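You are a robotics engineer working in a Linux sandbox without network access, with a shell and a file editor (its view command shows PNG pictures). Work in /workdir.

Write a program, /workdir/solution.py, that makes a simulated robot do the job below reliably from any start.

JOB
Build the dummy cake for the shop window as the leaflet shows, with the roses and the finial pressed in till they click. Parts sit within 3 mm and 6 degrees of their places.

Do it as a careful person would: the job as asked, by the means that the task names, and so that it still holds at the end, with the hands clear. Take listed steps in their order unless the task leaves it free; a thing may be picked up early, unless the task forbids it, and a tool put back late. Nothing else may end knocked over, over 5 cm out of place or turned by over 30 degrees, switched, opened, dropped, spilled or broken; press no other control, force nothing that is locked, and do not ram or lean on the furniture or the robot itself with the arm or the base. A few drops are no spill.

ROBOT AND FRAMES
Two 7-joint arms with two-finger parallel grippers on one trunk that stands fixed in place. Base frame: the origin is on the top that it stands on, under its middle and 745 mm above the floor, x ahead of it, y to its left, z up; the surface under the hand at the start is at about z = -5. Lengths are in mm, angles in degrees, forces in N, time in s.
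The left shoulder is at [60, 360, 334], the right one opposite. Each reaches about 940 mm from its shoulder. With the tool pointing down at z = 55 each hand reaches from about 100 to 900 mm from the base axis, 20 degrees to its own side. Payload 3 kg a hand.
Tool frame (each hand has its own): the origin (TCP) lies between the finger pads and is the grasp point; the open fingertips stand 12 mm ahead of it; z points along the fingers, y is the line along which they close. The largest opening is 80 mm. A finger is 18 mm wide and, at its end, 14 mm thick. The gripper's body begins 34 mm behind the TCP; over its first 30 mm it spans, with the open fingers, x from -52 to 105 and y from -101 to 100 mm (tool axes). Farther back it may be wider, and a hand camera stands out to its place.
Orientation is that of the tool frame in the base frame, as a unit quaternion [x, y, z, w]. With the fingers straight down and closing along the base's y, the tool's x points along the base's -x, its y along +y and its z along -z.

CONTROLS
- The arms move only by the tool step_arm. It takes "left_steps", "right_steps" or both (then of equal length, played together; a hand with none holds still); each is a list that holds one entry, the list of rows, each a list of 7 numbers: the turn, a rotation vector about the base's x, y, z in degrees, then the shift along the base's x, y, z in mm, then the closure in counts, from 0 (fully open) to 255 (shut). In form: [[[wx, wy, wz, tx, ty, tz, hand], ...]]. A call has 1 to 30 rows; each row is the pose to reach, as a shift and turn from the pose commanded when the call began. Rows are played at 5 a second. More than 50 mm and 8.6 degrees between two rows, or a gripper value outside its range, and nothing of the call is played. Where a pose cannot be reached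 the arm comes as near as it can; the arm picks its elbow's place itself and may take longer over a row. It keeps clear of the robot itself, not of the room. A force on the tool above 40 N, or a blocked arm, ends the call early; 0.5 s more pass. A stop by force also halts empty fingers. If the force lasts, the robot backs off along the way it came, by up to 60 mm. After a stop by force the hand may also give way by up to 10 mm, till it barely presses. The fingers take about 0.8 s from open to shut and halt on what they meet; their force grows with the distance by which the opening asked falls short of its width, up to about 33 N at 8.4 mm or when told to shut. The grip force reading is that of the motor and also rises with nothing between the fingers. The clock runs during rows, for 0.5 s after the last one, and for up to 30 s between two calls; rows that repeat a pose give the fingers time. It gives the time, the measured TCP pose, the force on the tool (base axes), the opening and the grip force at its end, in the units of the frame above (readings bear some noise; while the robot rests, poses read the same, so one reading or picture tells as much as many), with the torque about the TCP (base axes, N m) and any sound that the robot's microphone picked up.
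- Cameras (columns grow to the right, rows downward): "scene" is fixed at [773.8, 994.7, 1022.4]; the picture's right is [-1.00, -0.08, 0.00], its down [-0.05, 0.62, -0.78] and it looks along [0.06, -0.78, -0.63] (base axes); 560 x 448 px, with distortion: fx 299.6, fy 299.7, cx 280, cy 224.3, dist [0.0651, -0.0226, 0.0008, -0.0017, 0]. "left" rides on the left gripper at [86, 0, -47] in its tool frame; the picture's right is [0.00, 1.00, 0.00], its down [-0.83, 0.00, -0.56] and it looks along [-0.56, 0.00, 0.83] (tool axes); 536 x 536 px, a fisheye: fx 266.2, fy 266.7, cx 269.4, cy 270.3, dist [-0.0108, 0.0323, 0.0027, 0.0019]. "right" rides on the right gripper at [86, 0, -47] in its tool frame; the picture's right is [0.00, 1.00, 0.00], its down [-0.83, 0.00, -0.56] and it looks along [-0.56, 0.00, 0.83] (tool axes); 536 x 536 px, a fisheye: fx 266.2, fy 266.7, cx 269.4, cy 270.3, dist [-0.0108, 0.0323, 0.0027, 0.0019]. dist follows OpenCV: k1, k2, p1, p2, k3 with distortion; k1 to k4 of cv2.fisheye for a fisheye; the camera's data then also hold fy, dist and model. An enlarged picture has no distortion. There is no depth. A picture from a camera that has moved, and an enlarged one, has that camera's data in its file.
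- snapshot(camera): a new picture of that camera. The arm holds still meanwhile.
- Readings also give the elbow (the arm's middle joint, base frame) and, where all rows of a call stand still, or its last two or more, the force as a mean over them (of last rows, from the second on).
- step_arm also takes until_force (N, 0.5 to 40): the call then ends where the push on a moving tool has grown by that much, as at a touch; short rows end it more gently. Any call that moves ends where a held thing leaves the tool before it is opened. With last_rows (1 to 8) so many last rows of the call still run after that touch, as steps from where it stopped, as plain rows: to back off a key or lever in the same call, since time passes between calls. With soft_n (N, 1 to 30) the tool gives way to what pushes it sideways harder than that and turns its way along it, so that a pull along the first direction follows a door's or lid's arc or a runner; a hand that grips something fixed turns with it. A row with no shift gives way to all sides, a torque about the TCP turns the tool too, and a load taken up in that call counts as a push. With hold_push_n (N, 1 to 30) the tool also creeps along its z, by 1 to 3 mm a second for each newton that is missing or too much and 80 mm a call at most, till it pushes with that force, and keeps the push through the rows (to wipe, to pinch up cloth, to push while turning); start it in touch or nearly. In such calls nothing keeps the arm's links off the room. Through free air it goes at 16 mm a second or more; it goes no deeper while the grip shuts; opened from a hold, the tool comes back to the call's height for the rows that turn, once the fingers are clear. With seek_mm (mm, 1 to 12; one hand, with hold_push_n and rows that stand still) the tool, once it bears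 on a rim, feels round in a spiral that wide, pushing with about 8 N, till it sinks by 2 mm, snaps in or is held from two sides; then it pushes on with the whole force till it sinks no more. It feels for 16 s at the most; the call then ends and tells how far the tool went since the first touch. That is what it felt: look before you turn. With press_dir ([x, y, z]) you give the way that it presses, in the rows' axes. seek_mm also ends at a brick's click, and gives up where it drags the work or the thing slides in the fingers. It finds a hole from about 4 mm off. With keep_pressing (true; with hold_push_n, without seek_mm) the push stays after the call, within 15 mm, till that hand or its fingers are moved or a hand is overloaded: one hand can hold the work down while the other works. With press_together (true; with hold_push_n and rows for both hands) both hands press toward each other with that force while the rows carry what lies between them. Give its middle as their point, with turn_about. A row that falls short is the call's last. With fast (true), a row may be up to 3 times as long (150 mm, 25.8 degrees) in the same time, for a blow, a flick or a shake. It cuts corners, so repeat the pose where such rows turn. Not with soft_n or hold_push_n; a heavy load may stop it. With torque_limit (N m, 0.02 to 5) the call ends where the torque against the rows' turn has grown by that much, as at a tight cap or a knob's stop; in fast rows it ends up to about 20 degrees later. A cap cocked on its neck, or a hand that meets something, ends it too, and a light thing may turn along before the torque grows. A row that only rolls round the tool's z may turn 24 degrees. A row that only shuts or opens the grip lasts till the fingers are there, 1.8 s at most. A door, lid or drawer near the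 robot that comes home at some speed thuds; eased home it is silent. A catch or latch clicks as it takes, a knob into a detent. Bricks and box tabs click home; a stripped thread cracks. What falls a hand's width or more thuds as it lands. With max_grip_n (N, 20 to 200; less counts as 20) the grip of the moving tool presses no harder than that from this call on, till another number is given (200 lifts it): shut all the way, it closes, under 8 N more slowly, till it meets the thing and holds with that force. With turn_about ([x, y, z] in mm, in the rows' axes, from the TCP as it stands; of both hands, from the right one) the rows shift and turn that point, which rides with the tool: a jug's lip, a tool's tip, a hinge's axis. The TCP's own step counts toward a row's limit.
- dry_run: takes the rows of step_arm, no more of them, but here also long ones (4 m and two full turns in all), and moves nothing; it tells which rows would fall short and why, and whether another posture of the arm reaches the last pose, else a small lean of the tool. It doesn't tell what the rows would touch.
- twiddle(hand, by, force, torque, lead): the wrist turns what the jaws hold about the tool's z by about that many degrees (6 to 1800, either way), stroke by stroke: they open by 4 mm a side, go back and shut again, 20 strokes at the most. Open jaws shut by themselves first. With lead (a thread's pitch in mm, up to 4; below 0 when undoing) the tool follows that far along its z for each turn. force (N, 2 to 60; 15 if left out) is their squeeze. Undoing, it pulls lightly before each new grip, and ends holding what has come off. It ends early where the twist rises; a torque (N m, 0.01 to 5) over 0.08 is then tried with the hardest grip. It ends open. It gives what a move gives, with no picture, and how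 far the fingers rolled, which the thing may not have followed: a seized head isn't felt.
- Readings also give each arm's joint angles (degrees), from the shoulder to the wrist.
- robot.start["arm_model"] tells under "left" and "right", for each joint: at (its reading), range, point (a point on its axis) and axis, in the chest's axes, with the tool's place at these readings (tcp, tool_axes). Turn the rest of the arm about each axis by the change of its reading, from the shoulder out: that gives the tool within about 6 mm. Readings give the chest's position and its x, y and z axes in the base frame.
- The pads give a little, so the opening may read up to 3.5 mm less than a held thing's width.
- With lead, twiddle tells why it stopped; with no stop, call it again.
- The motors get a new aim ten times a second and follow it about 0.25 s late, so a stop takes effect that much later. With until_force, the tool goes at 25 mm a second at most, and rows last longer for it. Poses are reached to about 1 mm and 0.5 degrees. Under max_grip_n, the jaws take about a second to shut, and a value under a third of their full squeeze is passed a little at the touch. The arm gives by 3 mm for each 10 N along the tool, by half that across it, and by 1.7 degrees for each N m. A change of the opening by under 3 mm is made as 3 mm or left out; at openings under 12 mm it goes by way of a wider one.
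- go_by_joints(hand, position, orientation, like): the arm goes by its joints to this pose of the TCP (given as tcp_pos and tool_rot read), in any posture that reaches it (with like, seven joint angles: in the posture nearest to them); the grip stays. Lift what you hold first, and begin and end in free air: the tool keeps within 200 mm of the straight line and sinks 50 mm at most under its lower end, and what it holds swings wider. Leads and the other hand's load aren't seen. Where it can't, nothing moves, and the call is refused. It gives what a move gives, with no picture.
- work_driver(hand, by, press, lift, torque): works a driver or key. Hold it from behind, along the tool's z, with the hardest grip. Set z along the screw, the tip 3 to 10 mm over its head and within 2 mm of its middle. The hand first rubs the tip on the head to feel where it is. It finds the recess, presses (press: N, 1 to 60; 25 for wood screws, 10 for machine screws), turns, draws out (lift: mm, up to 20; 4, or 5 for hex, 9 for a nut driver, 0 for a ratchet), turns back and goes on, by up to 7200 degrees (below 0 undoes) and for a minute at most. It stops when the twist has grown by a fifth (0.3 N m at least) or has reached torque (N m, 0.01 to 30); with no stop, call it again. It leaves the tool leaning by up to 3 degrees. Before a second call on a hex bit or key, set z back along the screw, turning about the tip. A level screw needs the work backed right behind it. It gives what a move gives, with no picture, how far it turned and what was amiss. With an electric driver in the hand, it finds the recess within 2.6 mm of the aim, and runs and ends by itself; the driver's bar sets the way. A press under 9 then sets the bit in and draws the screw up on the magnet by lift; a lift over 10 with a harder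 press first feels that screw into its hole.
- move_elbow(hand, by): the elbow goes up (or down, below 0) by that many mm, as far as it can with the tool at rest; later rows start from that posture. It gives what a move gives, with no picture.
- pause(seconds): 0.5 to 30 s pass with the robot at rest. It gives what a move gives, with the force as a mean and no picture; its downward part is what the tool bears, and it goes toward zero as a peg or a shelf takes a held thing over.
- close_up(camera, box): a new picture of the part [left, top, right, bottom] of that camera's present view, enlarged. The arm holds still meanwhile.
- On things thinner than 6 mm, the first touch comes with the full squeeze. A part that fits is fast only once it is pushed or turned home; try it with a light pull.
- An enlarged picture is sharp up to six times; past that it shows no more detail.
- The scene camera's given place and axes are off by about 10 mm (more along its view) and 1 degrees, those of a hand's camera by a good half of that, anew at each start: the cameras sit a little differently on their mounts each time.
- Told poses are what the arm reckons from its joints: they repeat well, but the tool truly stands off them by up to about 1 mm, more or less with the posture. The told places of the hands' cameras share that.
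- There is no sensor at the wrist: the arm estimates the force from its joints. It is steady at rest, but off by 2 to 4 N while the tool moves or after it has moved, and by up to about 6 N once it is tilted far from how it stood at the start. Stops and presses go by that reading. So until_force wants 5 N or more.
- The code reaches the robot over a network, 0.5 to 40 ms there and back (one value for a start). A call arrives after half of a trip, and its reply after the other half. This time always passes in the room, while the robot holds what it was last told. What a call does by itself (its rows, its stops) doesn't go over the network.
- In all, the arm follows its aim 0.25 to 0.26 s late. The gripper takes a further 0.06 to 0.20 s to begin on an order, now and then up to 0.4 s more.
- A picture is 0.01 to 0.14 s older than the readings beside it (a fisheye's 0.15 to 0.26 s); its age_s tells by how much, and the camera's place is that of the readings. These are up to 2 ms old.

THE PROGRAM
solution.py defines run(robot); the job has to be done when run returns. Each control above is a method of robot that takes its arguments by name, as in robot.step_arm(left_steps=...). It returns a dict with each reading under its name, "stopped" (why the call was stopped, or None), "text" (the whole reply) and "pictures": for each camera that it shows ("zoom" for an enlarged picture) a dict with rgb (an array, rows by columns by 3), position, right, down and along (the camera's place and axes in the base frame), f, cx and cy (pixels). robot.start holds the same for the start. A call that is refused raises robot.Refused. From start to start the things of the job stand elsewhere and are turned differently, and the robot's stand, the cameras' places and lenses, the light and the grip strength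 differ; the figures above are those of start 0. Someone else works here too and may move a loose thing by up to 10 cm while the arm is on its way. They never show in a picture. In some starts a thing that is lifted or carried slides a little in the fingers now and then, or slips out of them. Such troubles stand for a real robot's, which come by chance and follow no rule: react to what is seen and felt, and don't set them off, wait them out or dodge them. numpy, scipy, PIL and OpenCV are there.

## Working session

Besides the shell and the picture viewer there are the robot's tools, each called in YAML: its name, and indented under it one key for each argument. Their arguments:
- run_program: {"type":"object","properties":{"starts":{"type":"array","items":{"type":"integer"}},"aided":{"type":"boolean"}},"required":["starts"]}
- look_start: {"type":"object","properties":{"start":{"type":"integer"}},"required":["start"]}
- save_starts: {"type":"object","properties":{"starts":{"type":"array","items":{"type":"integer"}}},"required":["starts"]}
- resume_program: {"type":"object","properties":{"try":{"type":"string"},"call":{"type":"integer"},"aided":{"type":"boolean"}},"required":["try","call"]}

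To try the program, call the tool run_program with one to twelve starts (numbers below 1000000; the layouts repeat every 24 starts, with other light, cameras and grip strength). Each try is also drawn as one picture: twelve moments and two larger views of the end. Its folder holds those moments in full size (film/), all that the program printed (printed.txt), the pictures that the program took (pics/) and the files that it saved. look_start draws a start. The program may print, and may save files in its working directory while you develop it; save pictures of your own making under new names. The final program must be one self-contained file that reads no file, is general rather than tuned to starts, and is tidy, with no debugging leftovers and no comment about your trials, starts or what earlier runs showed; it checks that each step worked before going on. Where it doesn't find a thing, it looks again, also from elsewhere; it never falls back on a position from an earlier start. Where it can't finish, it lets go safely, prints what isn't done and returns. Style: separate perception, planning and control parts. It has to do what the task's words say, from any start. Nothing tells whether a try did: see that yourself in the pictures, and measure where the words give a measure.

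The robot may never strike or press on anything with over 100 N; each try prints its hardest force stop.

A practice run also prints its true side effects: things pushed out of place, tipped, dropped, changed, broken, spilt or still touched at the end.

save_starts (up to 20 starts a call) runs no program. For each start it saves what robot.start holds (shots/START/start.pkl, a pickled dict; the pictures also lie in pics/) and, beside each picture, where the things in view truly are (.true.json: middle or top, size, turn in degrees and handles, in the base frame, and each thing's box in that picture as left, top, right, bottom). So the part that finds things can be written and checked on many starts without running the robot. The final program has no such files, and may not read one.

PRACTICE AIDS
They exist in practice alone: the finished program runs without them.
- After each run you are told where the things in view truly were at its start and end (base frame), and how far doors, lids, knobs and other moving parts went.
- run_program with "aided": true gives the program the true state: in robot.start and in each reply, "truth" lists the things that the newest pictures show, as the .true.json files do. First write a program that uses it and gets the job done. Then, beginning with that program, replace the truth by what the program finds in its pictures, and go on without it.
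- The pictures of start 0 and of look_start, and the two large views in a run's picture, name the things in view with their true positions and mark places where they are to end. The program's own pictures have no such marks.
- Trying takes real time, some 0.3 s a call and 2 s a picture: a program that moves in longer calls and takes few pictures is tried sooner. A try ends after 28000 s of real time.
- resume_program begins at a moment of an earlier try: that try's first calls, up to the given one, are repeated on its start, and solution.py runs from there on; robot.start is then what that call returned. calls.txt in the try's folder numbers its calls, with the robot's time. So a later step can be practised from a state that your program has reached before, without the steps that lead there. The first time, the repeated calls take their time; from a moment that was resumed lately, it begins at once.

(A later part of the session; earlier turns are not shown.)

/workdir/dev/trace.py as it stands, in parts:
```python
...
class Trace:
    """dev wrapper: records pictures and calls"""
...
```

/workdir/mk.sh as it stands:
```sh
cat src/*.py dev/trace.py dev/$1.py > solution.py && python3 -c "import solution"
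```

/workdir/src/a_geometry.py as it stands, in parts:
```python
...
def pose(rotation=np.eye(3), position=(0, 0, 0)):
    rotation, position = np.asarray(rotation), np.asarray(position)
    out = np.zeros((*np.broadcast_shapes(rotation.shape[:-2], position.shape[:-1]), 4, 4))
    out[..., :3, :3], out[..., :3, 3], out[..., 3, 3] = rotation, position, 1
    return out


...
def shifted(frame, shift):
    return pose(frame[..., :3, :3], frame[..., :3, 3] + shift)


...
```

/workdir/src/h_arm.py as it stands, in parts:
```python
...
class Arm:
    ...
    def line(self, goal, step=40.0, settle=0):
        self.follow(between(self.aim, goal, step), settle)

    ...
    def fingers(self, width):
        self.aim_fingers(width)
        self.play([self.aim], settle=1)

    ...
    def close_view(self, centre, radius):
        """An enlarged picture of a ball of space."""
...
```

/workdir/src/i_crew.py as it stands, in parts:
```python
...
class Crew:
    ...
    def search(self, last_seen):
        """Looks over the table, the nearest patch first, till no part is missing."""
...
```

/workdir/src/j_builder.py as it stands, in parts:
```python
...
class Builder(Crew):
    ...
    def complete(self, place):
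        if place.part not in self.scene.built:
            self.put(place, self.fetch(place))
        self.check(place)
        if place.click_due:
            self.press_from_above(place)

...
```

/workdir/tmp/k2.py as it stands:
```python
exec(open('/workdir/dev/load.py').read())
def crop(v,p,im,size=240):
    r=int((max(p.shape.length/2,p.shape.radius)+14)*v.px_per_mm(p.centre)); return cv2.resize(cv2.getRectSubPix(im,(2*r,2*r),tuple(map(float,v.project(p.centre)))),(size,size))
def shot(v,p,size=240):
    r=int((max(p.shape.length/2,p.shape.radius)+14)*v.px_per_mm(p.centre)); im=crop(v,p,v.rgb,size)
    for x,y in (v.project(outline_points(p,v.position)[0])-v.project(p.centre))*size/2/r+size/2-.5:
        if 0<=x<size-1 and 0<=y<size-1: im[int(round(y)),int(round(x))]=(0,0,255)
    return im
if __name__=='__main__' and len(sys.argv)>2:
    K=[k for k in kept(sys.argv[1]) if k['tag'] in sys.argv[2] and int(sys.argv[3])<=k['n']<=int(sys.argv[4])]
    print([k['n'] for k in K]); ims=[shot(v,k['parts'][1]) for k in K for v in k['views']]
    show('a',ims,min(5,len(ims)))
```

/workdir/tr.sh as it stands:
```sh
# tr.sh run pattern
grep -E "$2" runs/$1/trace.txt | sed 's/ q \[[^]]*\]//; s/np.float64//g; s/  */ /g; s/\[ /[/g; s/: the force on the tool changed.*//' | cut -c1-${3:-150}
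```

run_program:
  starts: [0,1,2,4,6,7]
  aided: true

```text
start 0: the program ran to its end; ended at 1429 s after 820 calls; force stops 0; side effects: none; picture: runs/014_start0/film.png
truly, at the start (base frame, mm): middle cake tier middle [554.0, -198.0, 48.0], turned 113.0 degrees; top cake tier middle [718.0, -365.0, 42.0], turned -43.0 degrees; cake pillar middle [737.0, 259.0, 29.0], turned 84.0 degrees; cake pillar middle [490.0, 253.0, 45.0], turned 93.0 degrees; cake pillar middle [379.0, 445.0, 5.0], turned 72.0 degrees; cake pillar middle [725.0, 158.0, 17.0], turned -77.0 degrees; cake pillar middle [502.0, 468.0, 5.0], turned 109.0 degrees; cake pillar middle [749.0, 386.0, 5.0], turned 20.0 degrees; pink sugar rose middle [704.0, 249.0, 20.0], turned -44.0 degrees; pink sugar rose middle [774.0, 401.0, 4.0], turned 108.0 degrees; pink sugar rose middle [652.0, 262.0, 28.0], turned 3.0 degrees; pink sugar rose middle [445.0, 236.0, 20.0], turned -163.0 degrees; pink sugar rose middle [704.0, 362.0, 18.0], turned -162.0 degrees; pink sugar rose middle [569.0, 494.0, 6.0], turned -120.0 degrees; yellow sugar rose middle [706.0, 313.0, 20.0], turned -43.0 degrees; yellow sugar rose middle [369.0, 307.0, 6.0], turned 5.0 degrees
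truly, at the end (base frame, mm): middle cake tier middle [581.0, 35.0, 172.0], turned -28.0 degrees; top cake tier middle [676.0, -146.0, 42.0], turned 142.0 degrees; cake pillar middle [526.0, 32.0, 105.0], turned 26.0 degrees; cake pillar middle [606.0, 84.0, 105.0], turned 174.0 degrees; cake pillar middle [596.0, 64.0, 206.0], turned 117.0 degrees; cake pillar middle [443.0, 584.0, 5.0], turned 168.0 degrees; cake pillar middle [548.0, 33.0, 206.0], turned -35.0 degrees; cake pillar middle [611.0, -11.0, 105.0], turned -54.0 degrees; pink sugar rose middle [505.0, -14.0, 88.0], turned 145.0 degrees; pink sugar rose middle [585.0, -55.0, 88.0], turned -126.0 degrees; pink sugar rose middle [656.0, 84.0, 88.0], turned 72.0 degrees; pink sugar rose middle [500.0, 76.0, 88.0], turned 131.0 degrees; pink sugar rose middle [576.0, 125.0, 88.0], turned 84.0 degrees; pink sugar rose middle [661.0, -6.0, 88.0], turned -175.0 degrees; yellow sugar rose middle [635.0, 37.0, 189.0], turned 59.0 degrees; yellow sugar rose middle [551.0, 81.0, 189.0], turned 151.0 degrees
FAILED at 18 a finial has not clicked

start 1: the program ran to its end; ended at 1444 s after 777 calls; force stops 0; side effects: none; picture: runs/014_start1/film.png
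truly, at the start (base frame, mm): middle cake tier middle [506.0, -303.0, 46.0], turned 109.0 degrees; top cake tier middle [679.0, -424.0, 41.0], turned -104.0 degrees; cake pillar middle [684.0, 89.0, 11.0], turned -88.0 degrees; cake pillar middle [671.0, 276.0, 29.0], turned 77.0 degrees; cake pillar middle [687.0, 39.0, 29.0], turned -87.0 degrees; cake pillar middle [640.0, 134.0, 19.0], turned -148.0 degrees; cake pillar middle [431.0, 274.0, 44.0], turned 92.0 degrees; cake pillar middle [329.0, 186.0, 6.0], turned 153.0 degrees; pink sugar rose middle [399.0, 132.0, 20.0], turned -44.0 degrees; pink sugar rose middle [630.0, 354.0, 7.0], turned -102.0 degrees; pink sugar rose middle [669.0, 137.0, 10.0], turned -19.0 degrees; pink sugar rose middle [551.0, 344.0, 7.0], turned -153.0 degrees; pink sugar rose middle [667.0, -172.0, 20.0], turned 157.0 degrees; pink sugar rose middle [638.0, 184.0, 20.0], turned -51.0 degrees; yellow sugar rose middle [352.0, 309.0, 12.0], turned 176.0 degrees; yellow sugar rose middle [382.0, 248.0, 20.0], turned -86.0 degrees
truly, at the end (base frame, mm): middle cake tier middle [517.0, -79.0, 164.0], turned -28.0 degrees; top cake tier middle [518.0, -79.0, 254.0], turned -148.0 degrees; cake pillar middle [486.0, -80.0, 196.0], turned -25.0 degrees; cake pillar middle [466.0, -80.0, 101.0], turned 32.0 degrees; cake pillar middle [546.0, -122.0, 101.0], turned 150.0 degrees; cake pillar middle [534.0, -105.0, 196.0], turned -85.0 degrees; cake pillar middle [542.0, -32.0, 101.0], turned 145.0 degrees; cake pillar middle [533.0, -51.0, 196.0], turned 45.0 degrees; pink sugar rose middle [593.0, -118.0, 85.0], turned 1.0 degrees; pink sugar rose middle [590.0, -33.0, 85.0], turned 73.0 degrees; pink sugar rose middle [521.0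, -163.0, 85.0], turned 11.0 degrees; pink sugar rose middle [515.0, 7.0, 85.0], turned 81.0 degrees; pink sugar rose middle [446.0, -123.0, 85.0], turned -97.0 degrees; pink sugar rose middle [443.0, -38.0, 85.0], turned 113.0 degrees; yellow sugar rose middle [494.0, -124.0, 180.0], turned 95.0 degrees; yellow sugar rose middle [569.0, -76.0, 180.0], turned 41.0 degrees
DONE

start 2: the program ran to its end; ended at 1108 s after 570 calls; force stops 0; side effects: dummy rose6 is still touched; picture: runs/014_start2/film.png
truly, at the start (base frame, mm): middle cake tier middle [490.0, -162.0, 42.0], turned 117.0 degrees; top cake tier middle [658.0, -313.0, 37.0], turned -144.0 degrees; cake pillar middle [663.0, 109.0, 24.0], turned 88.0 degrees; cake pillar middle [592.0, 315.0, 14.0], turned -178.0 degrees; cake pillar middle [355.0, 473.0, 24.0], turned 61.0 degrees; cake pillar middle [552.0, 491.0, 24.0], turned -156.0 degrees; cake pillar middle [331.0, 349.0, 24.0], turned -31.0 degrees; cake pillar middle [458.0, 427.0, 40.0], turned 97.0 degrees; pink sugar rose middle [713.0, 43.0, 2.0], turned 174.0 degrees; pink sugar rose middle [464.0, 378.0, 23.0], turned 7.0 degrees; pink sugar rose middle [480.0, 484.0, 2.0], turned 44.0 degrees; pink sugar rose middle [281.0, 416.0, 2.0], turned 84.0 degrees; pink sugar rose middle [664.0, 2.0, 15.0], turned 135.0 degrees; pink sugar rose middle [660.0, 388.0, 2.0], turned 57.0 degrees; yellow sugar rose middle [605.0, 244.0, 15.0], turned 61.0 degrees; yellow sugar rose middle [638.0, 160.0, 15.0], turned -173.0 degrees
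truly, at the end (base frame, mm): middle cake tier middle [501.0, 65.0, 163.0], turned -24.0 degrees; top cake tier middle [658.0, -313.0, 37.0], turned -144.0 degrees; cake pillar middle [448.0, 59.0, 98.0], turned -152.0 degrees; cake pillar middle [592.0, 315.0, 14.0], turned -178.0 degrees; cake pillar middle [438.0, 273.0, 29.0], turned -175.0 degrees; cake pillar middle [533.0, 22.0, 98.0], turned 82.0 degrees; cake pillar middle [523.0, 114.0, 98.0], turned 35.0 degrees; cake pillar middle [483.0, 380.0, 29.0], turned 6.0 degrees; pink sugar rose middle [421.0, 100.0, 81.0], turned 14.0 degrees; pink sugar rose middle [572.0, 117.0, 81.0], turned 169.0 degrees; pink sugar rose middle [511.0, -22.0, 81.0], turned -37.0 degrees; pink sugar rose middle [582.0, 30.0, 81.0], turned -119.0 degrees; pink sugar rose middle [431.0, 13.0, 81.0], turned -81.0 degrees; pink sugar rose middle [491.0, 152.0, 81.0], turned -96.0 degrees; yellow sugar rose middle [605.0, 244.0, 90.0], turned 65.0 degrees; yellow sugar rose middle [554.0, 70.0, 179.0], turned 95.0 degrees
FAILED at 11 there is no room to lay a part down

start 4: the program ran to its end; ended at 1683 s after 832 calls; force stops 0; side effects: none; picture: runs/014_start4/film.png
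truly, at the start (base frame, mm): middle cake tier middle [468.0, -312.0, 49.0], turned 104.0 degrees; top cake tier middle [651.0, -430.0, 44.0], turned 40.0 degrees; cake pillar middle [715.0, 70.0, 31.0], turned 96.0 degrees; cake pillar middle [433.0, 200.0, 20.0], turned 5.0 degrees; cake pillar middle [720.0, 285.0, 20.0], turned 3.0 degrees; cake pillar middle [732.0, 222.0, 31.0], turned 60.0 degrees; cake pillar middle [653.0, 336.0, 10.0], turned -23.0 degrees; cake pillar middle [403.0, 75.0, 6.0], turned 174.0 degrees; pink sugar rose middle [681.0, -47.0, 22.0], turned 110.0 degrees; pink sugar rose middle [511.0, 339.0, 7.0], turned -99.0 degrees; pink sugar rose middle [676.0, 333.0, 13.0], turned 119.0 degrees; pink sugar rose middle [707.0, 108.0, 21.0], turned -176.0 degrees; pink sugar rose middle [687.0, 217.0, 22.0], turned -134.0 degrees; pink sugar rose middle [558.0, 333.0, 13.0], turned 155.0 degrees; yellow sugar rose middle [429.0, 157.0, 21.0], turned 63.0 degrees; yellow sugar rose middle [761.0, 149.0, 13.0], turned -180.0 degrees
truly, at the end (base frame, mm): middle cake tier middle [530.0, -88.0, 173.0], turned 84.0 degrees; top cake tier middle [651.0, -430.0, 44.0], turned 40.0 degrees; cake pillar middle [562.0, -43.0, 106.0], turned 65.0 degrees; cake pillar middle [549.0, -62.0, 207.0], turned 11.0 degrees; cake pillar middle [496.0, -85.0, 207.0], turned 89.0 degrees; cake pillar middle [475.0, -82.0, 106.0], turned 126.0 degrees; cake pillar middle [552.0, -137.0, 106.0], turned -156.0 degrees; cake pillar middle [403.0, 75.0, 6.0], turned 174.0 degrees; pink sugar rose middle [538.0, 3.0, 89.0], turned 23.0 degrees; pink sugar rose middle [521.0, -176.0, 89.0], turned 48.0 degrees; pink sugar rose middle [448.0, -124.0, 89.0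], turned 83.0 degrees; pink sugar rose middle [611.0, -49.0, 89.0], turned 28.0 degrees; pink sugar rose middle [457.0, -34.0, 89.0], turned 103.0 degrees; pink sugar rose middle [603.0, -139.0, 89.0], turned -15.0 degrees; yellow sugar rose middle [498.0, -132.0, 190.0], turned -159.0 degrees; yellow sugar rose middle [584.0, -94.0, 190.0], turned 29.0 degrees
FAILED at 15 a pillar is not where it was

start 6: the program ran to its end; ended at 1374 s after 720 calls; force stops 0; side effects: none; picture: runs/014_start6/film.png
truly, at the start (base frame, mm): middle cake tier middle [457.0, -207.0, 42.0], turned 110.0 degrees; top cake tier middle [554.0, -378.0, 37.0], turned -127.0 degrees; cake pillar middle [372.0, 429.0, 24.0], turned 149.0 degrees; cake pillar middle [339.0, 144.0, 0.0], turned -161.0 degrees; cake pillar middle [418.0, 433.0, 12.0], turned 12.0 degrees; cake pillar middle [670.0, 212.0, 8.0], turned 132.0 degrees; cake pillar middle [356.0, 259.0, 24.0], turned -106.0 degrees; cake pillar middle [358.0, 334.0, 24.0], turned -76.0 degrees; pink sugar rose middle [574.0, 460.0, 1.0], turned 39.0 degrees; pink sugar rose middle [439.0, 438.0, 6.0], turned 125.0 degrees; pink sugar rose middle [708.0, 289.0, 1.0], turned 66.0 degrees; pink sugar rose middle [640.0, 378.0, 15.0], turned -6.0 degrees; pink sugar rose middle [379.0, 293.0, 15.0], turned -41.0 degrees; pink sugar rose middle [538.0, 543.0, 2.0], turned -75.0 degrees; yellow sugar rose middle [618.0, 260.0, 15.0], turned -31.0 degrees; yellow sugar rose middle [620.0, 331.0, 15.0], turned -169.0 degrees
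truly, at the end (base frame, mm): middle cake tier middle [497.0, 19.0, 164.0], turned -151.0 degrees; top cake tier middle [554.0, -378.0, 37.0], turned -127.0 degrees; cake pillar middle [524.0, 66.0, 98.0], turned -129.0 degrees; cake pillar middle [295.0, 346.0, 0.0], turned -145.0 degrees; cake pillar middle [464.0, 19.0, 197.0], turned 33.0 degrees; cake pillar middle [513.0, 47.0, 197.0], turned -104.0 degrees; cake pillar middle [443.0, 20.0, 98.0], turned -5.0 degrees; cake pillar middle [523.0, -28.0, 98.0], turned -47.0 degrees; pink sugar rose middle [420.0, 64.0, 82.0], turned -56.0 degrees; pink sugar rose middle [573.0, -26.0, 82.0], turned -39.0 degrees; pink sugar rose middle [420.0, -25.0, 82.0], turned 94.0 degrees; pink sugar rose middle [573.0, 63.0, 82.0], turned 12.0 degrees; pink sugar rose middle [496.0, -70.0, 82.0], turned -178.0 degrees; pink sugar rose middle [497.0, 107.0, 82.0], turned 179.0 degrees; yellow sugar rose middle [469.0, -27.0, 181.0], turned -173.0 degrees; yellow sugar rose middle [471.0, 66.0, 181.0], turned 102.0 degrees
FAILED at 15 no pillar can be gripped

start 7: the program ran to its end; ended at 1797 s after 949 calls; force stops 0; side effects: none; picture: runs/014_start7/film.png
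truly, at the start (base frame, mm): middle cake tier middle [560.0, -329.0, 43.0], turned 110.0 degrees; top cake tier middle [676.0, -500.0, 37.0], turned 124.0 degrees; cake pillar middle [397.0, 257.0, 0.0], turned -174.0 degrees; cake pillar middle [591.0, 327.0, 25.0], turned 91.0 degrees; cake pillar middle [458.0, 127.0, 25.0], turned -142.0 degrees; cake pillar middle [466.0, 328.0, 25.0], turned -164.0 degrees; cake pillar middle [476.0, 171.0, 13.0], turned 5.0 degrees; cake pillar middle [453.0, 211.0, 8.0], turned -26.0 degrees; pink sugar rose middle [787.0, 163.0, 1.0], turned -65.0 degrees; pink sugar rose middle [720.0, 275.0, 15.0], turned -40.0 degrees; pink sugar rose middle [717.0, 129.0, 15.0], turned -152.0 degrees; pink sugar rose middle [723.0, 217.0, 15.0], turned -135.0 degrees; pink sugar rose middle [537.0, 340.0, 1.0], turned 71.0 degrees; pink sugar rose middle [596.0, 175.0, 23.0], turned 0.0 degrees; yellow sugar rose middle [474.0, 75.0, 15.0], turned -155.0 degrees; yellow sugar rose middle [740.0, 59.0, 15.0], turned -97.0 degrees
truly, at the end (base frame, mm): middle cake tier middle [597.0, -99.0, 167.0], turned -29.0 degrees; top cake tier middle [597.0, -98.0, 263.0], turned 91.0 degrees; cake pillar middle [564.0, -100.0, 201.0], turned 17.0 degrees; cake pillar middle [543.0, -99.0, 100.0], turned 85.0 degrees; cake pillar middle [626.0, -145.0, 100.0], turned 83.0 degrees; cake pillar middle [625.0, -50.0, 100.0], turned -65.0 degrees; cake pillar middle [614.0, -128.0, 201.0], turned 46.0 degrees; cake pillar middle [614.0, -70.0, 201.0], turned -107.0 degrees; pink sugar rose middle [596.0, -7.0, 83.0], turned -94.0 degrees; pink sugar rose middle [676.0, -142.0, 83.0], turned 87.0 degrees; pink sugar rose middle [599.0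, -188.0, 83.0], turned -175.0 degrees; pink sugar rose middle [520.0, -144.0, 83.0], turned 108.0 degrees; pink sugar rose middle [519.0, -53.0, 83.0], turned -89.0 degrees; pink sugar rose middle [675.0, -52.0, 83.0], turned -140.0 degrees; yellow sugar rose middle [571.0, -147.0, 184.0], turned -164.0 degrees; yellow sugar rose middle [570.0, -52.0, 184.0], turned 101.0 degrees
DONE
```

```bash
cd /workdir
cat > sb.sh <<'EOF'
for d in runs/$1_start*; do echo "${d#runs/}: $(awk '/^[0-9]/{n=$1} /SETBACK/{sub(/.*SETBACK /,""); s=substr($0,1,44); if(s==p) printf ",%s",n; else printf " | %s @%s",s,n; p=s}' $d/trace.txt | sed 's/ out of the fin[a-z]*//g; s/ is not where it was/ MOVED/g; s/the //g')"; done
EOF
sh sb.sh 014
```

```text
014_start0:  | fingers met something over a finial @610 | a finial MOVED @621,630 | a finial has not clicked @720,745,770,795,820
014_start1:  | go_by_joints was refused: it found no way th @101 | fingers met something over a pink rose @199 | fingers met something over a yellow rose @492 | a top tier MOVED @704
014_start2:  | fingers met something over a pink rose @206 | fingers met something over a yellow rose @504 | there is no room to lay a part down @570,570,570,570,570,570,570,570
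014_start4:  | go_by_joints was refused: it found no way th @264 | fingers met something over a pink rose @310 | a pillar MOVED @756,766,777,788,799,810,821,832
014_start6:  | fingers met something over a pillar @211 | a yellow rose MOVED @416 | a pillar MOVED @610 | pillar slipped @669 | fingers met something over a pillar @688 | no pillar can be gripped @695,700,705,710,715,720
014_start7:  | fingers missed a pink rose @95 | a pink rose MOVED @104 | fingers met something over a pink rose @189 | go_by_joints was refused: it found no way th @229,294 | fingers met something over a pink rose @394 | a yellow rose MOVED @558 | yellow rose does not go in @603 | fingers met something over a yellow rose @704 | a pillar MOVED @813
```

View /workdir/runs/014_start1/film.png

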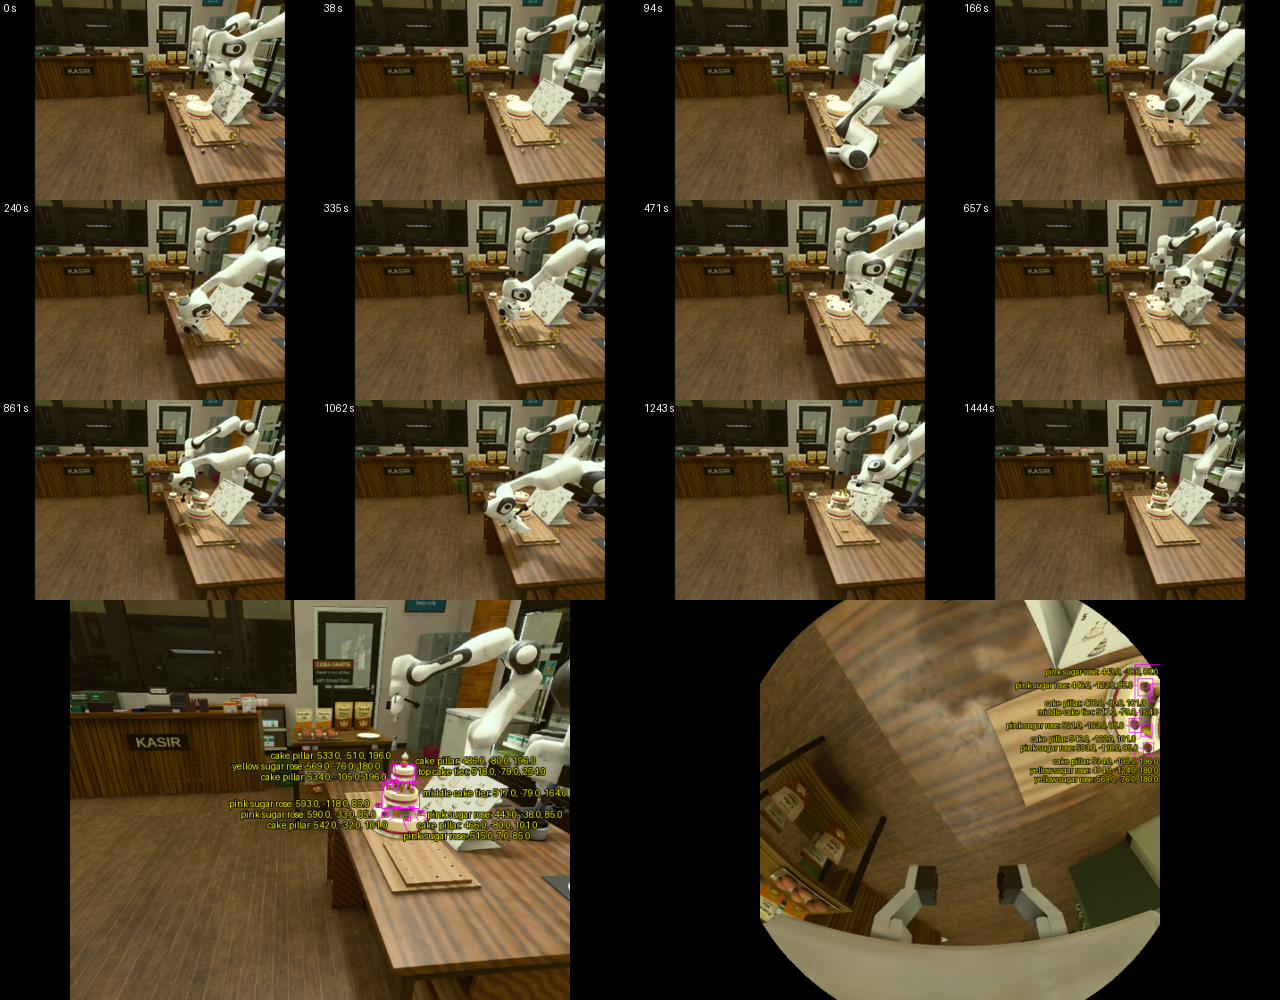

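```bash
cd /workdir && python3 - <<'EOF'
import re,glob
for f in sorted(glob.glob('runs/014_*/trace.txt')):
    L=open(f).read().split('\n')
    for i,l in enumerate(L):
        if 'met something' in l or 'missed' in l:
            j=max(k for k in range(i) if '# take' in L[k]); z=[float(re.search(r'\[[^,]*, [^,]*, ([^\]]*)\] F',x).group(1)) for x in L[j+2:j+4]]
            print(f[14:16],re.sub(r'np.float64|array| +(?= )','',L[j][10:]),'short',round(z[1]-z[0]+35,1),L[j+3].split(' F ')[1].split(' q')[0],L[j+3].split()[0])
EOF
sh tr.sh 014_start0 '# (take|placed|laid|looked|SETB)' 110 | sed -n '/placed yellow/,$p' | tail -32 | grep -v 'clicked' | cut -c3-95 | head -22
```

```text
0/ finial [ 140. -235. -62.] cost 3.1 (50, 0) (([-0.4 , 1.28, -0.78]), (0.0), (0.43)) short 35.1 [1.1, 0.0, 4.8] w 36.5 610
1/ pink rose [169. 221. -75.] cost 10.1 (-15, 0) (([ 0.2 , 1.51, -1.24]), (1.0), (0.87)) short 10.6 [0.3, 1.2, 2.3] w 30.4 199
1/ yellow rose [-55. 441. -81.] cost 6.8 (30, 0) (([ 0.31, -1.65, 1.33]), (14.0), (0.91)) short 7.2 [-0.1, 2.0, 0.9] w 30.2 492
2/ pink rose [ 29. 433. -79.] cost 14.3 (-173, 90) (([-1.54, -1.48, -0.51]), (15.0), (0.59)) short 9.3 [-0.9, 0.5, 1.2] w 36.1 206
2/ yellow rose [153. 79. -67.] cost 10.0 (-15, 0) (([-4.17, -1.48, 0.84]), (10.0), (0.76)) short 4.4 [-0.6, 0.3, 2.5] w 30.4 504
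4/ pink rose [-60. 425. -79.] cost 14.0 (-173, 90) (([-0.61, -1.07, -0.74]), (3.0), (0.8)) short 7.7 [-1.5, -0.4, -0.3] w 36.8 310
6/ pillar [-84. 421. -67.] cost 11.6 (-165, 0) (([ 0.85, 0.08, -0.25]), (1.0), (0.9)) short 7.8 [-0.4, -1.2, 4.2] w 24.5 211
6/ pillar [-209. 321. -65.] cost 15.5 (165, 0) (([ 3.65, -1.02, 1.92]), (8.0), (0.48)) short 9.2 [-0.7, -1.3, 3.4] w 19.8 688
7/ pink rose [124. 372. -65.] cost 6.0 (60, 0) (([ 0.39, -0.09, -0.78]), (9.0), (0.85)) short 1.7 [-2.3, 1.6, 5.9] w 31.8 94
7/ pink rose [-61. 438. -81.] cost 10.3 (165, 0) (([3.25, 0.02, 2.91]), (15.0), (0.87)) short 11.1 [-1.1, 0.3, 1.6] w 31.5 189
7/ pink rose [121. 363. -64.] cost 14.4 (-154, 49) (([-0.92, -0.09, -2.03]), (9.0), (0.86)) short 5.3 [0.6, -1.3, 1.3] w 31.2 394
7/ yellow rose [-124. 172. -65.] cost 12.3 (-5, -90) (([ 2.78, 2.09, -1.54]), (5.0), (0.87)) short 13.5 [-0.8, -0.9, 1.5] w 41.8 704
 take pillar [-179. 419. -80.] cost 5.7 (30, 0) (array([-0.9 , 0.9 , -0.62]), (0.0), (0.96))
 placed pillar 0.88 [0.62 -0.18 -0.13] [0. -0.02] 
 take pillar [151. 114. -68.] cost 10.7 (-15, 0) (array([-0.97, 1.01, 0.31]), (2.0), (0.93))
 laid [40. 273. -50.] [1. 0.05 0. ] -0.0
 looked [40. 273. -50.] 3 []
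 take pillar [41. 274. -50.] cost 3.1 (55, 0) (array([-0.46, -0.57, -0.89]), (1.0), (0.85))
 placed pillar 0.26 [-1.83 1.21 0.25] [0.02 0.01] 
 take top tier [116. -406. -42.] cost 0.8 (90, 0) (array([0.86, 0.29, -0.21]), (1.0), (0.8))
 placed top tier 0.35 [0.28 0.01 0.18] [0.02 0.03] 
 take finial [140. -235. -62.] cost 3.1 (50, 0) (array([-0.4 , 1.28, -0.78]), (0.0), (0.43))
 SETBACK the fingers met something over a finial
 looked [140. -235. -65.] 2 []
 take finial [140. -234. -62.] cost 11.6 (165, 0) (array([3.3 , 3.96, -5.77]), (8.0), (0.73))
 SETBACK a finial is not where it was
 looked [140. -234. -65.] 2 []
 take finial [141. -235. -63.] cost 11.4 (165, 0) (array([2.88, 4.86, -4.5 ]), (8.0), (0.71))
 SETBACK a finial is not where it was
 looked [141. -235. -65.] 2 []
 take finial [141. -234. -63.] cost 11.4 (165, 0) (array([1.57, 2.82, -2.01]), (8.0), (0.66))
 laid [100. -325. -62.] [-0.84 -0.54 0. ] -0.8
 looked [100. -325. -65.] 2 []
 take finial [100. -325. -62.] cost 3.0 (50, 0) (array([-0.04, 0.25, -2.15]), (1.0), (0.83))
```

```bash
cd /workdir && sh tr.sh 014_start0 '.' 140 | grep -v ' pic ' | sed -n '/take pillar \[41. 274/,/take top/p' | tail -17; sh tr.sh 014_start0 '# (rings|short|cross)' 120 | tail -7 | head -4; python3 tmp/k2.py 014_start0 held,cross,placed,under 560 604
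```

```text
559 1006.7 l line<dive<put<complete<insist [605.6, 5.5, 241.5] F [-0.3, 0.1, 2.2] w 14.8 
560 1010.1 r sweep<go<watch<put<complete<insist [434.9, -260.8, 394.7] F [-1.5, 1.3, 1.9] w 79.9 
561 1011.3 r restore<go<watch<put<complete<insist [435.6, -261.2, 394.9] F [-0.9, 1.6, 1.5] w 79.9 
 # held 0.88 moved [-0.24 0.39 -2.37] 0.5 w 14.8
 # cross 0.96 anchor [-0.23 0.54 0.52] moved [0.55 0.22 0.62] off [0.18 0.71 21.1 ] [0.01 -0.01]
564 1012.4 l line<line_up<put<complete<insist [605.6, 5.7, 239.7] F [0.0, -0.3, 3.0] w 14.8 
565 1016.0 l feel<put<complete<insist {'until_force': 6} [605.3, 5.2, 220.3] F [-0.9, 0.2, 6.4] w 14.8 
 # short by [0.25 -0.01 -0.27] tilt 35.0
566 1017.5 l fingers<put<complete<insist [605.3, 5.2, 220.2] F [-0.1, -0.3, 2.2] w 24.8 
567 1019.4 l line<back_out<put<complete<insist [605.4, 4.9, 263.7] F [-0.9, 0.5, 0.9] w 24.8 
568 1025.9 l sweep<go<park<check<complete<insist [420.0, 530.2, 379.9] F [0.5, -0.6, 0.7] w 24.8 
569 1027.4 l restore<go<park<check<complete<insist [420.5, 529.9, 380.0] F [0.0, 0.3, 0.5] w 24.8 
570 1029.0 r sweep<go<watch<check<complete<insist [442.3, -250.7, 281.6] F [-1.0, 1.3, 1.1] w 79.9 
 # placed pillar 0.26 [-1.83 1.21 0.25] [0.02 0.01] 
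572 1032.0 r sweep<go<park<tidy_up<insist [419.3, -530.5, 379.9] F [-0.2, 1.1, 0.4] w 79.9 ['heard: thud']
573 1035.0 r sweep<go<take<fetch<complete<insist [716.6, -365.2, 146.3] F [-1.4, -0.1, 1.9] w 79.9 
 # take top tier [116. -406. -42.] cost 0.8 (90, 0) (array([0.86, 0.29, -0.21]), (1.0), (0.8))
 # rings 7.63 [0.08 1.02 -1.66]
 # cross 0.84 anchor [0.62 -0.07 0.47] moved [-0.95 -0.58 0.61] off [-1.75 -0.69 16.05] [0. 0.]
 # cross 0.87 anchor [0.91 0.11 0.31] moved [-0.85 -0.37 0.15] off [-0.48 -0.69 11.27] [0. 0.]
 # short by [0.25 -0.31 -1.34] tilt 0.0
[562, 563, 571, 580, 583, 586, 591, 592, 594, 595, 603]
```

View /workdir/tmp/a.png

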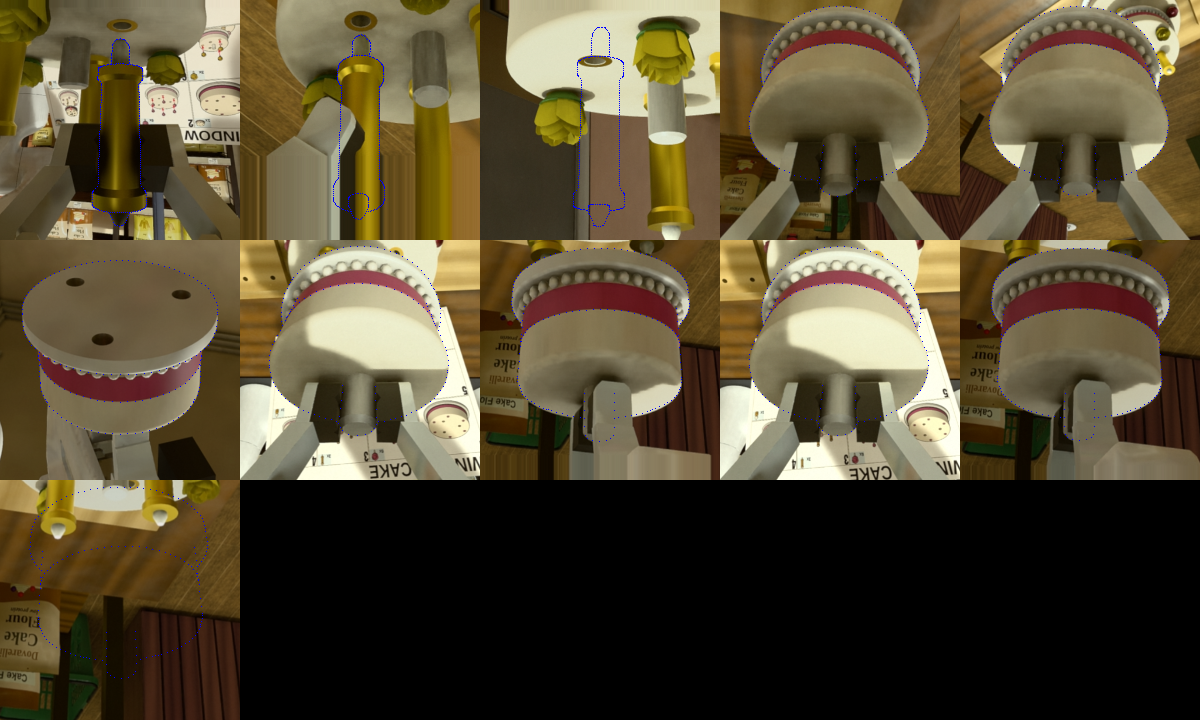

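```bash
cd /workdir && cat > dev/e8.py <<'EOF'
def run(robot):
    b=Builder(Trace(robot)); l,r=b.arms; c=np.array([598,7,225.]); ims=[]
    def pics(): ims.extend([l.close_view(l.pose[:3,3],55).rgb,r.close_view(c,70).rgb])
    pics(); l.fingers(24.8); pics()
    for k in range(2): l.line(shifted(l.aim,22*Z),step=10,settle=2); pics()
    cv2.imwrite('/workdir/tmp/a.png',np.vstack([np.hstack([cv2.resize(i,(300,300)) for i in ims[k::2]]) for k in(0,1)])[...,::-1])
EOF
sh mk.sh e8; sed -n '563,568p' runs/014_start0/calls.txt | cut -c1-120
```

```text
563 1011.4 s close_up
564 1012.4 s step_arm
565 1016.0 s step_arm
566 1017.5 s step_arm
567 1019.4 s step_arm
568 1025.9 s step_arm
```

resume_program:
  try: "014_start0"
  call: 565

```text
start 0: the program ran to its end; ended at 1021 s after 13 calls; force stops 0; side effects: dummy pillar3 is still touched; picture: runs/015_start0/film.png
truly, at the start (base frame, mm): middle cake tier middle [554.0, -198.0, 48.0], turned 113.0 degrees; top cake tier middle [718.0, -365.0, 42.0], turned -43.0 degrees; cake pillar middle [737.0, 259.0, 29.0], turned 84.0 degrees; cake pillar middle [490.0, 253.0, 45.0], turned 93.0 degrees; cake pillar middle [379.0, 445.0, 5.0], turned 72.0 degrees; cake pillar middle [725.0, 158.0, 17.0], turned -77.0 degrees; cake pillar middle [502.0, 468.0, 5.0], turned 109.0 degrees; cake pillar middle [749.0, 386.0, 5.0], turned 20.0 degrees; pink sugar rose middle [704.0, 249.0, 20.0], turned -44.0 degrees; pink sugar rose middle [774.0, 401.0, 4.0], turned 108.0 degrees; pink sugar rose middle [652.0, 262.0, 28.0], turned 3.0 degrees; pink sugar rose middle [445.0, 236.0, 20.0], turned -163.0 degrees; pink sugar rose middle [704.0, 362.0, 18.0], turned -162.0 degrees; pink sugar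 rose middle [569.0, 494.0, 6.0], turned -120.0 degrees; yellow sugar rose middle [706.0, 313.0, 20.0], turned -43.0 degrees; yellow sugar rose middle [369.0, 307.0, 6.0], turned 5.0 degrees
truly, at the end (base frame, mm): middle cake tier middle [581.0, 35.0, 172.0], turned -28.0 degrees; top cake tier middle [718.0, -365.0, 42.0], turned -43.0 degrees; cake pillar middle [526.0, 32.0, 105.0], turned 26.0 degrees; cake pillar middle [606.0, 84.0, 105.0], turned 174.0 degrees; cake pillar middle [597.0, 64.0, 206.0], turned 119.0 degrees; cake pillar middle [600.0, 10.0, 247.0], turned -82.0 degrees; cake pillar middle [548.0, 33.0, 206.0], turned -35.0 degrees; cake pillar middle [611.0, -11.0, 105.0], turned -54.0 degrees; pink sugar rose middle [505.0, -14.0, 88.0], turned 145.0 degrees; pink sugar rose middle [585.0, -55.0, 88.0], turned -126.0 degrees; pink sugar rose middle [656.0, 84.0, 88.0], turned 72.0 degrees; pink sugar rose middle [500.0, 76.0, 88.0], turned 131.0 degrees; pink sugar rose middle [576.0, 125.0, 88.0], turned 84.0 degrees; pink sugar rose middle [661.0, -6.0, 88.0], turned -175.0 degrees; yellow sugar rose middle [635.0, 37.0, 189.0], turned 59.0 degrees; yellow sugar rose middle [552.0, 81.0, 189.0], turned 151.0 degrees
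```

View /workdir/tmp/a.png

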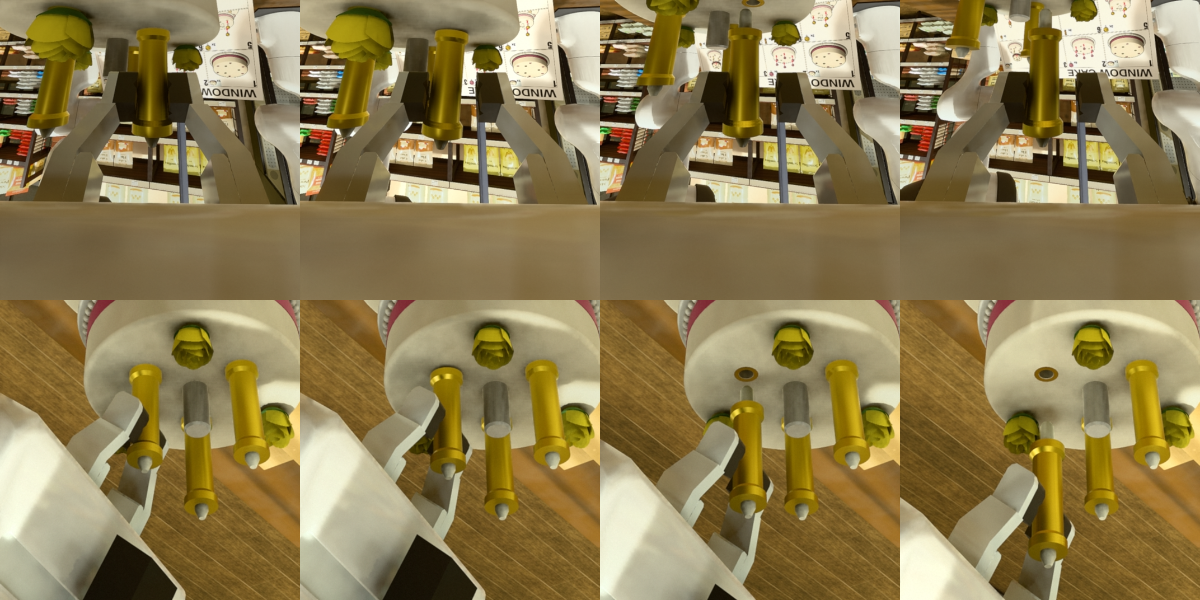

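```bash
cd /workdir
cat > dev/e8.py <<'EOF'
def run(robot):
    b=Builder(Trace(robot)); l,r=b.arms; ims=[]
    def pics(): ims.append(l.close_view(l.pose[:3,3]-15*Z,45).rgb)
    for w in 24.8,28.5,32,37: l.fingers(w); pics()
    l.line(shifted(l.aim,22*Z),step=10,settle=2); pics()
    cv2.imwrite('/workdir/tmp/a.png',np.hstack([cv2.resize(i,(240,240)) for i in ims])[...,::-1])
EOF
sh mk.sh e8
```

```text
(no output)
```

resume_program:
  try: "014_start0"
  call: 565

```text
start 0: the program ran to its end; ended at 1022 s after 12 calls; force stops 0; side effects: none; picture: runs/016_start0/film.png
truly, at the start (base frame, mm): middle cake tier middle [554.0, -198.0, 48.0], turned 113.0 degrees; top cake tier middle [718.0, -365.0, 42.0], turned -43.0 degrees; cake pillar middle [737.0, 259.0, 29.0], turned 84.0 degrees; cake pillar middle [490.0, 253.0, 45.0], turned 93.0 degrees; cake pillar middle [379.0, 445.0, 5.0], turned 72.0 degrees; cake pillar middle [725.0, 158.0, 17.0], turned -77.0 degrees; cake pillar middle [502.0, 468.0, 5.0], turned 109.0 degrees; cake pillar middle [749.0, 386.0, 5.0], turned 20.0 degrees; pink sugar rose middle [704.0, 249.0, 20.0], turned -44.0 degrees; pink sugar rose middle [774.0, 401.0, 4.0], turned 108.0 degrees; pink sugar rose middle [652.0, 262.0, 28.0], turned 3.0 degrees; pink sugar rose middle [445.0, 236.0, 20.0], turned -163.0 degrees; pink sugar rose middle [704.0, 362.0, 18.0], turned -162.0 degrees; pink sugar rose middle [569.0, 494.0, 6.0], turned -120.0 degrees; yellow sugar rose middle [706.0, 313.0, 20.0], turned -43.0 degrees; yellow sugar rose middle [369.0, 307.0, 6.0], turned 5.0 degrees
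truly, at the end (base frame, mm): middle cake tier middle [581.0, 35.0, 172.0], turned -27.0 degrees; top cake tier middle [718.0, -365.0, 42.0], turned -43.0 degrees; cake pillar middle [526.0, 32.0, 105.0], turned 26.0 degrees; cake pillar middle [606.0, 84.0, 105.0], turned 174.0 degrees; cake pillar middle [597.0, 64.0, 206.0], turned 119.0 degrees; cake pillar middle [599.0, 7.0, 206.0], turned -79.0 degrees; cake pillar middle [548.0, 33.0, 206.0], turned -35.0 degrees; cake pillar middle [611.0, -11.0, 105.0], turned -54.0 degrees; pink sugar rose middle [505.0, -14.0, 88.0], turned 145.0 degrees; pink sugar rose middle [585.0, -55.0, 88.0], turned -126.0 degrees; pink sugar rose middle [656.0, 84.0, 88.0], turned 72.0 degrees; pink sugar rose middle [500.0, 76.0, 88.0], turned 131.0 degrees; pink sugar rose middle [576.0, 125.0, 88.0], turned 84.0 degrees; pink sugar rose middle [661.0, -6.0, 88.0], turned -175.0 degrees; yellow sugar rose middle [635.0, 37.0, 189.0], turned 59.0 degrees; yellow sugar rose middle [551.0, 81.0, 189.0], turned 151.0 degrees
```

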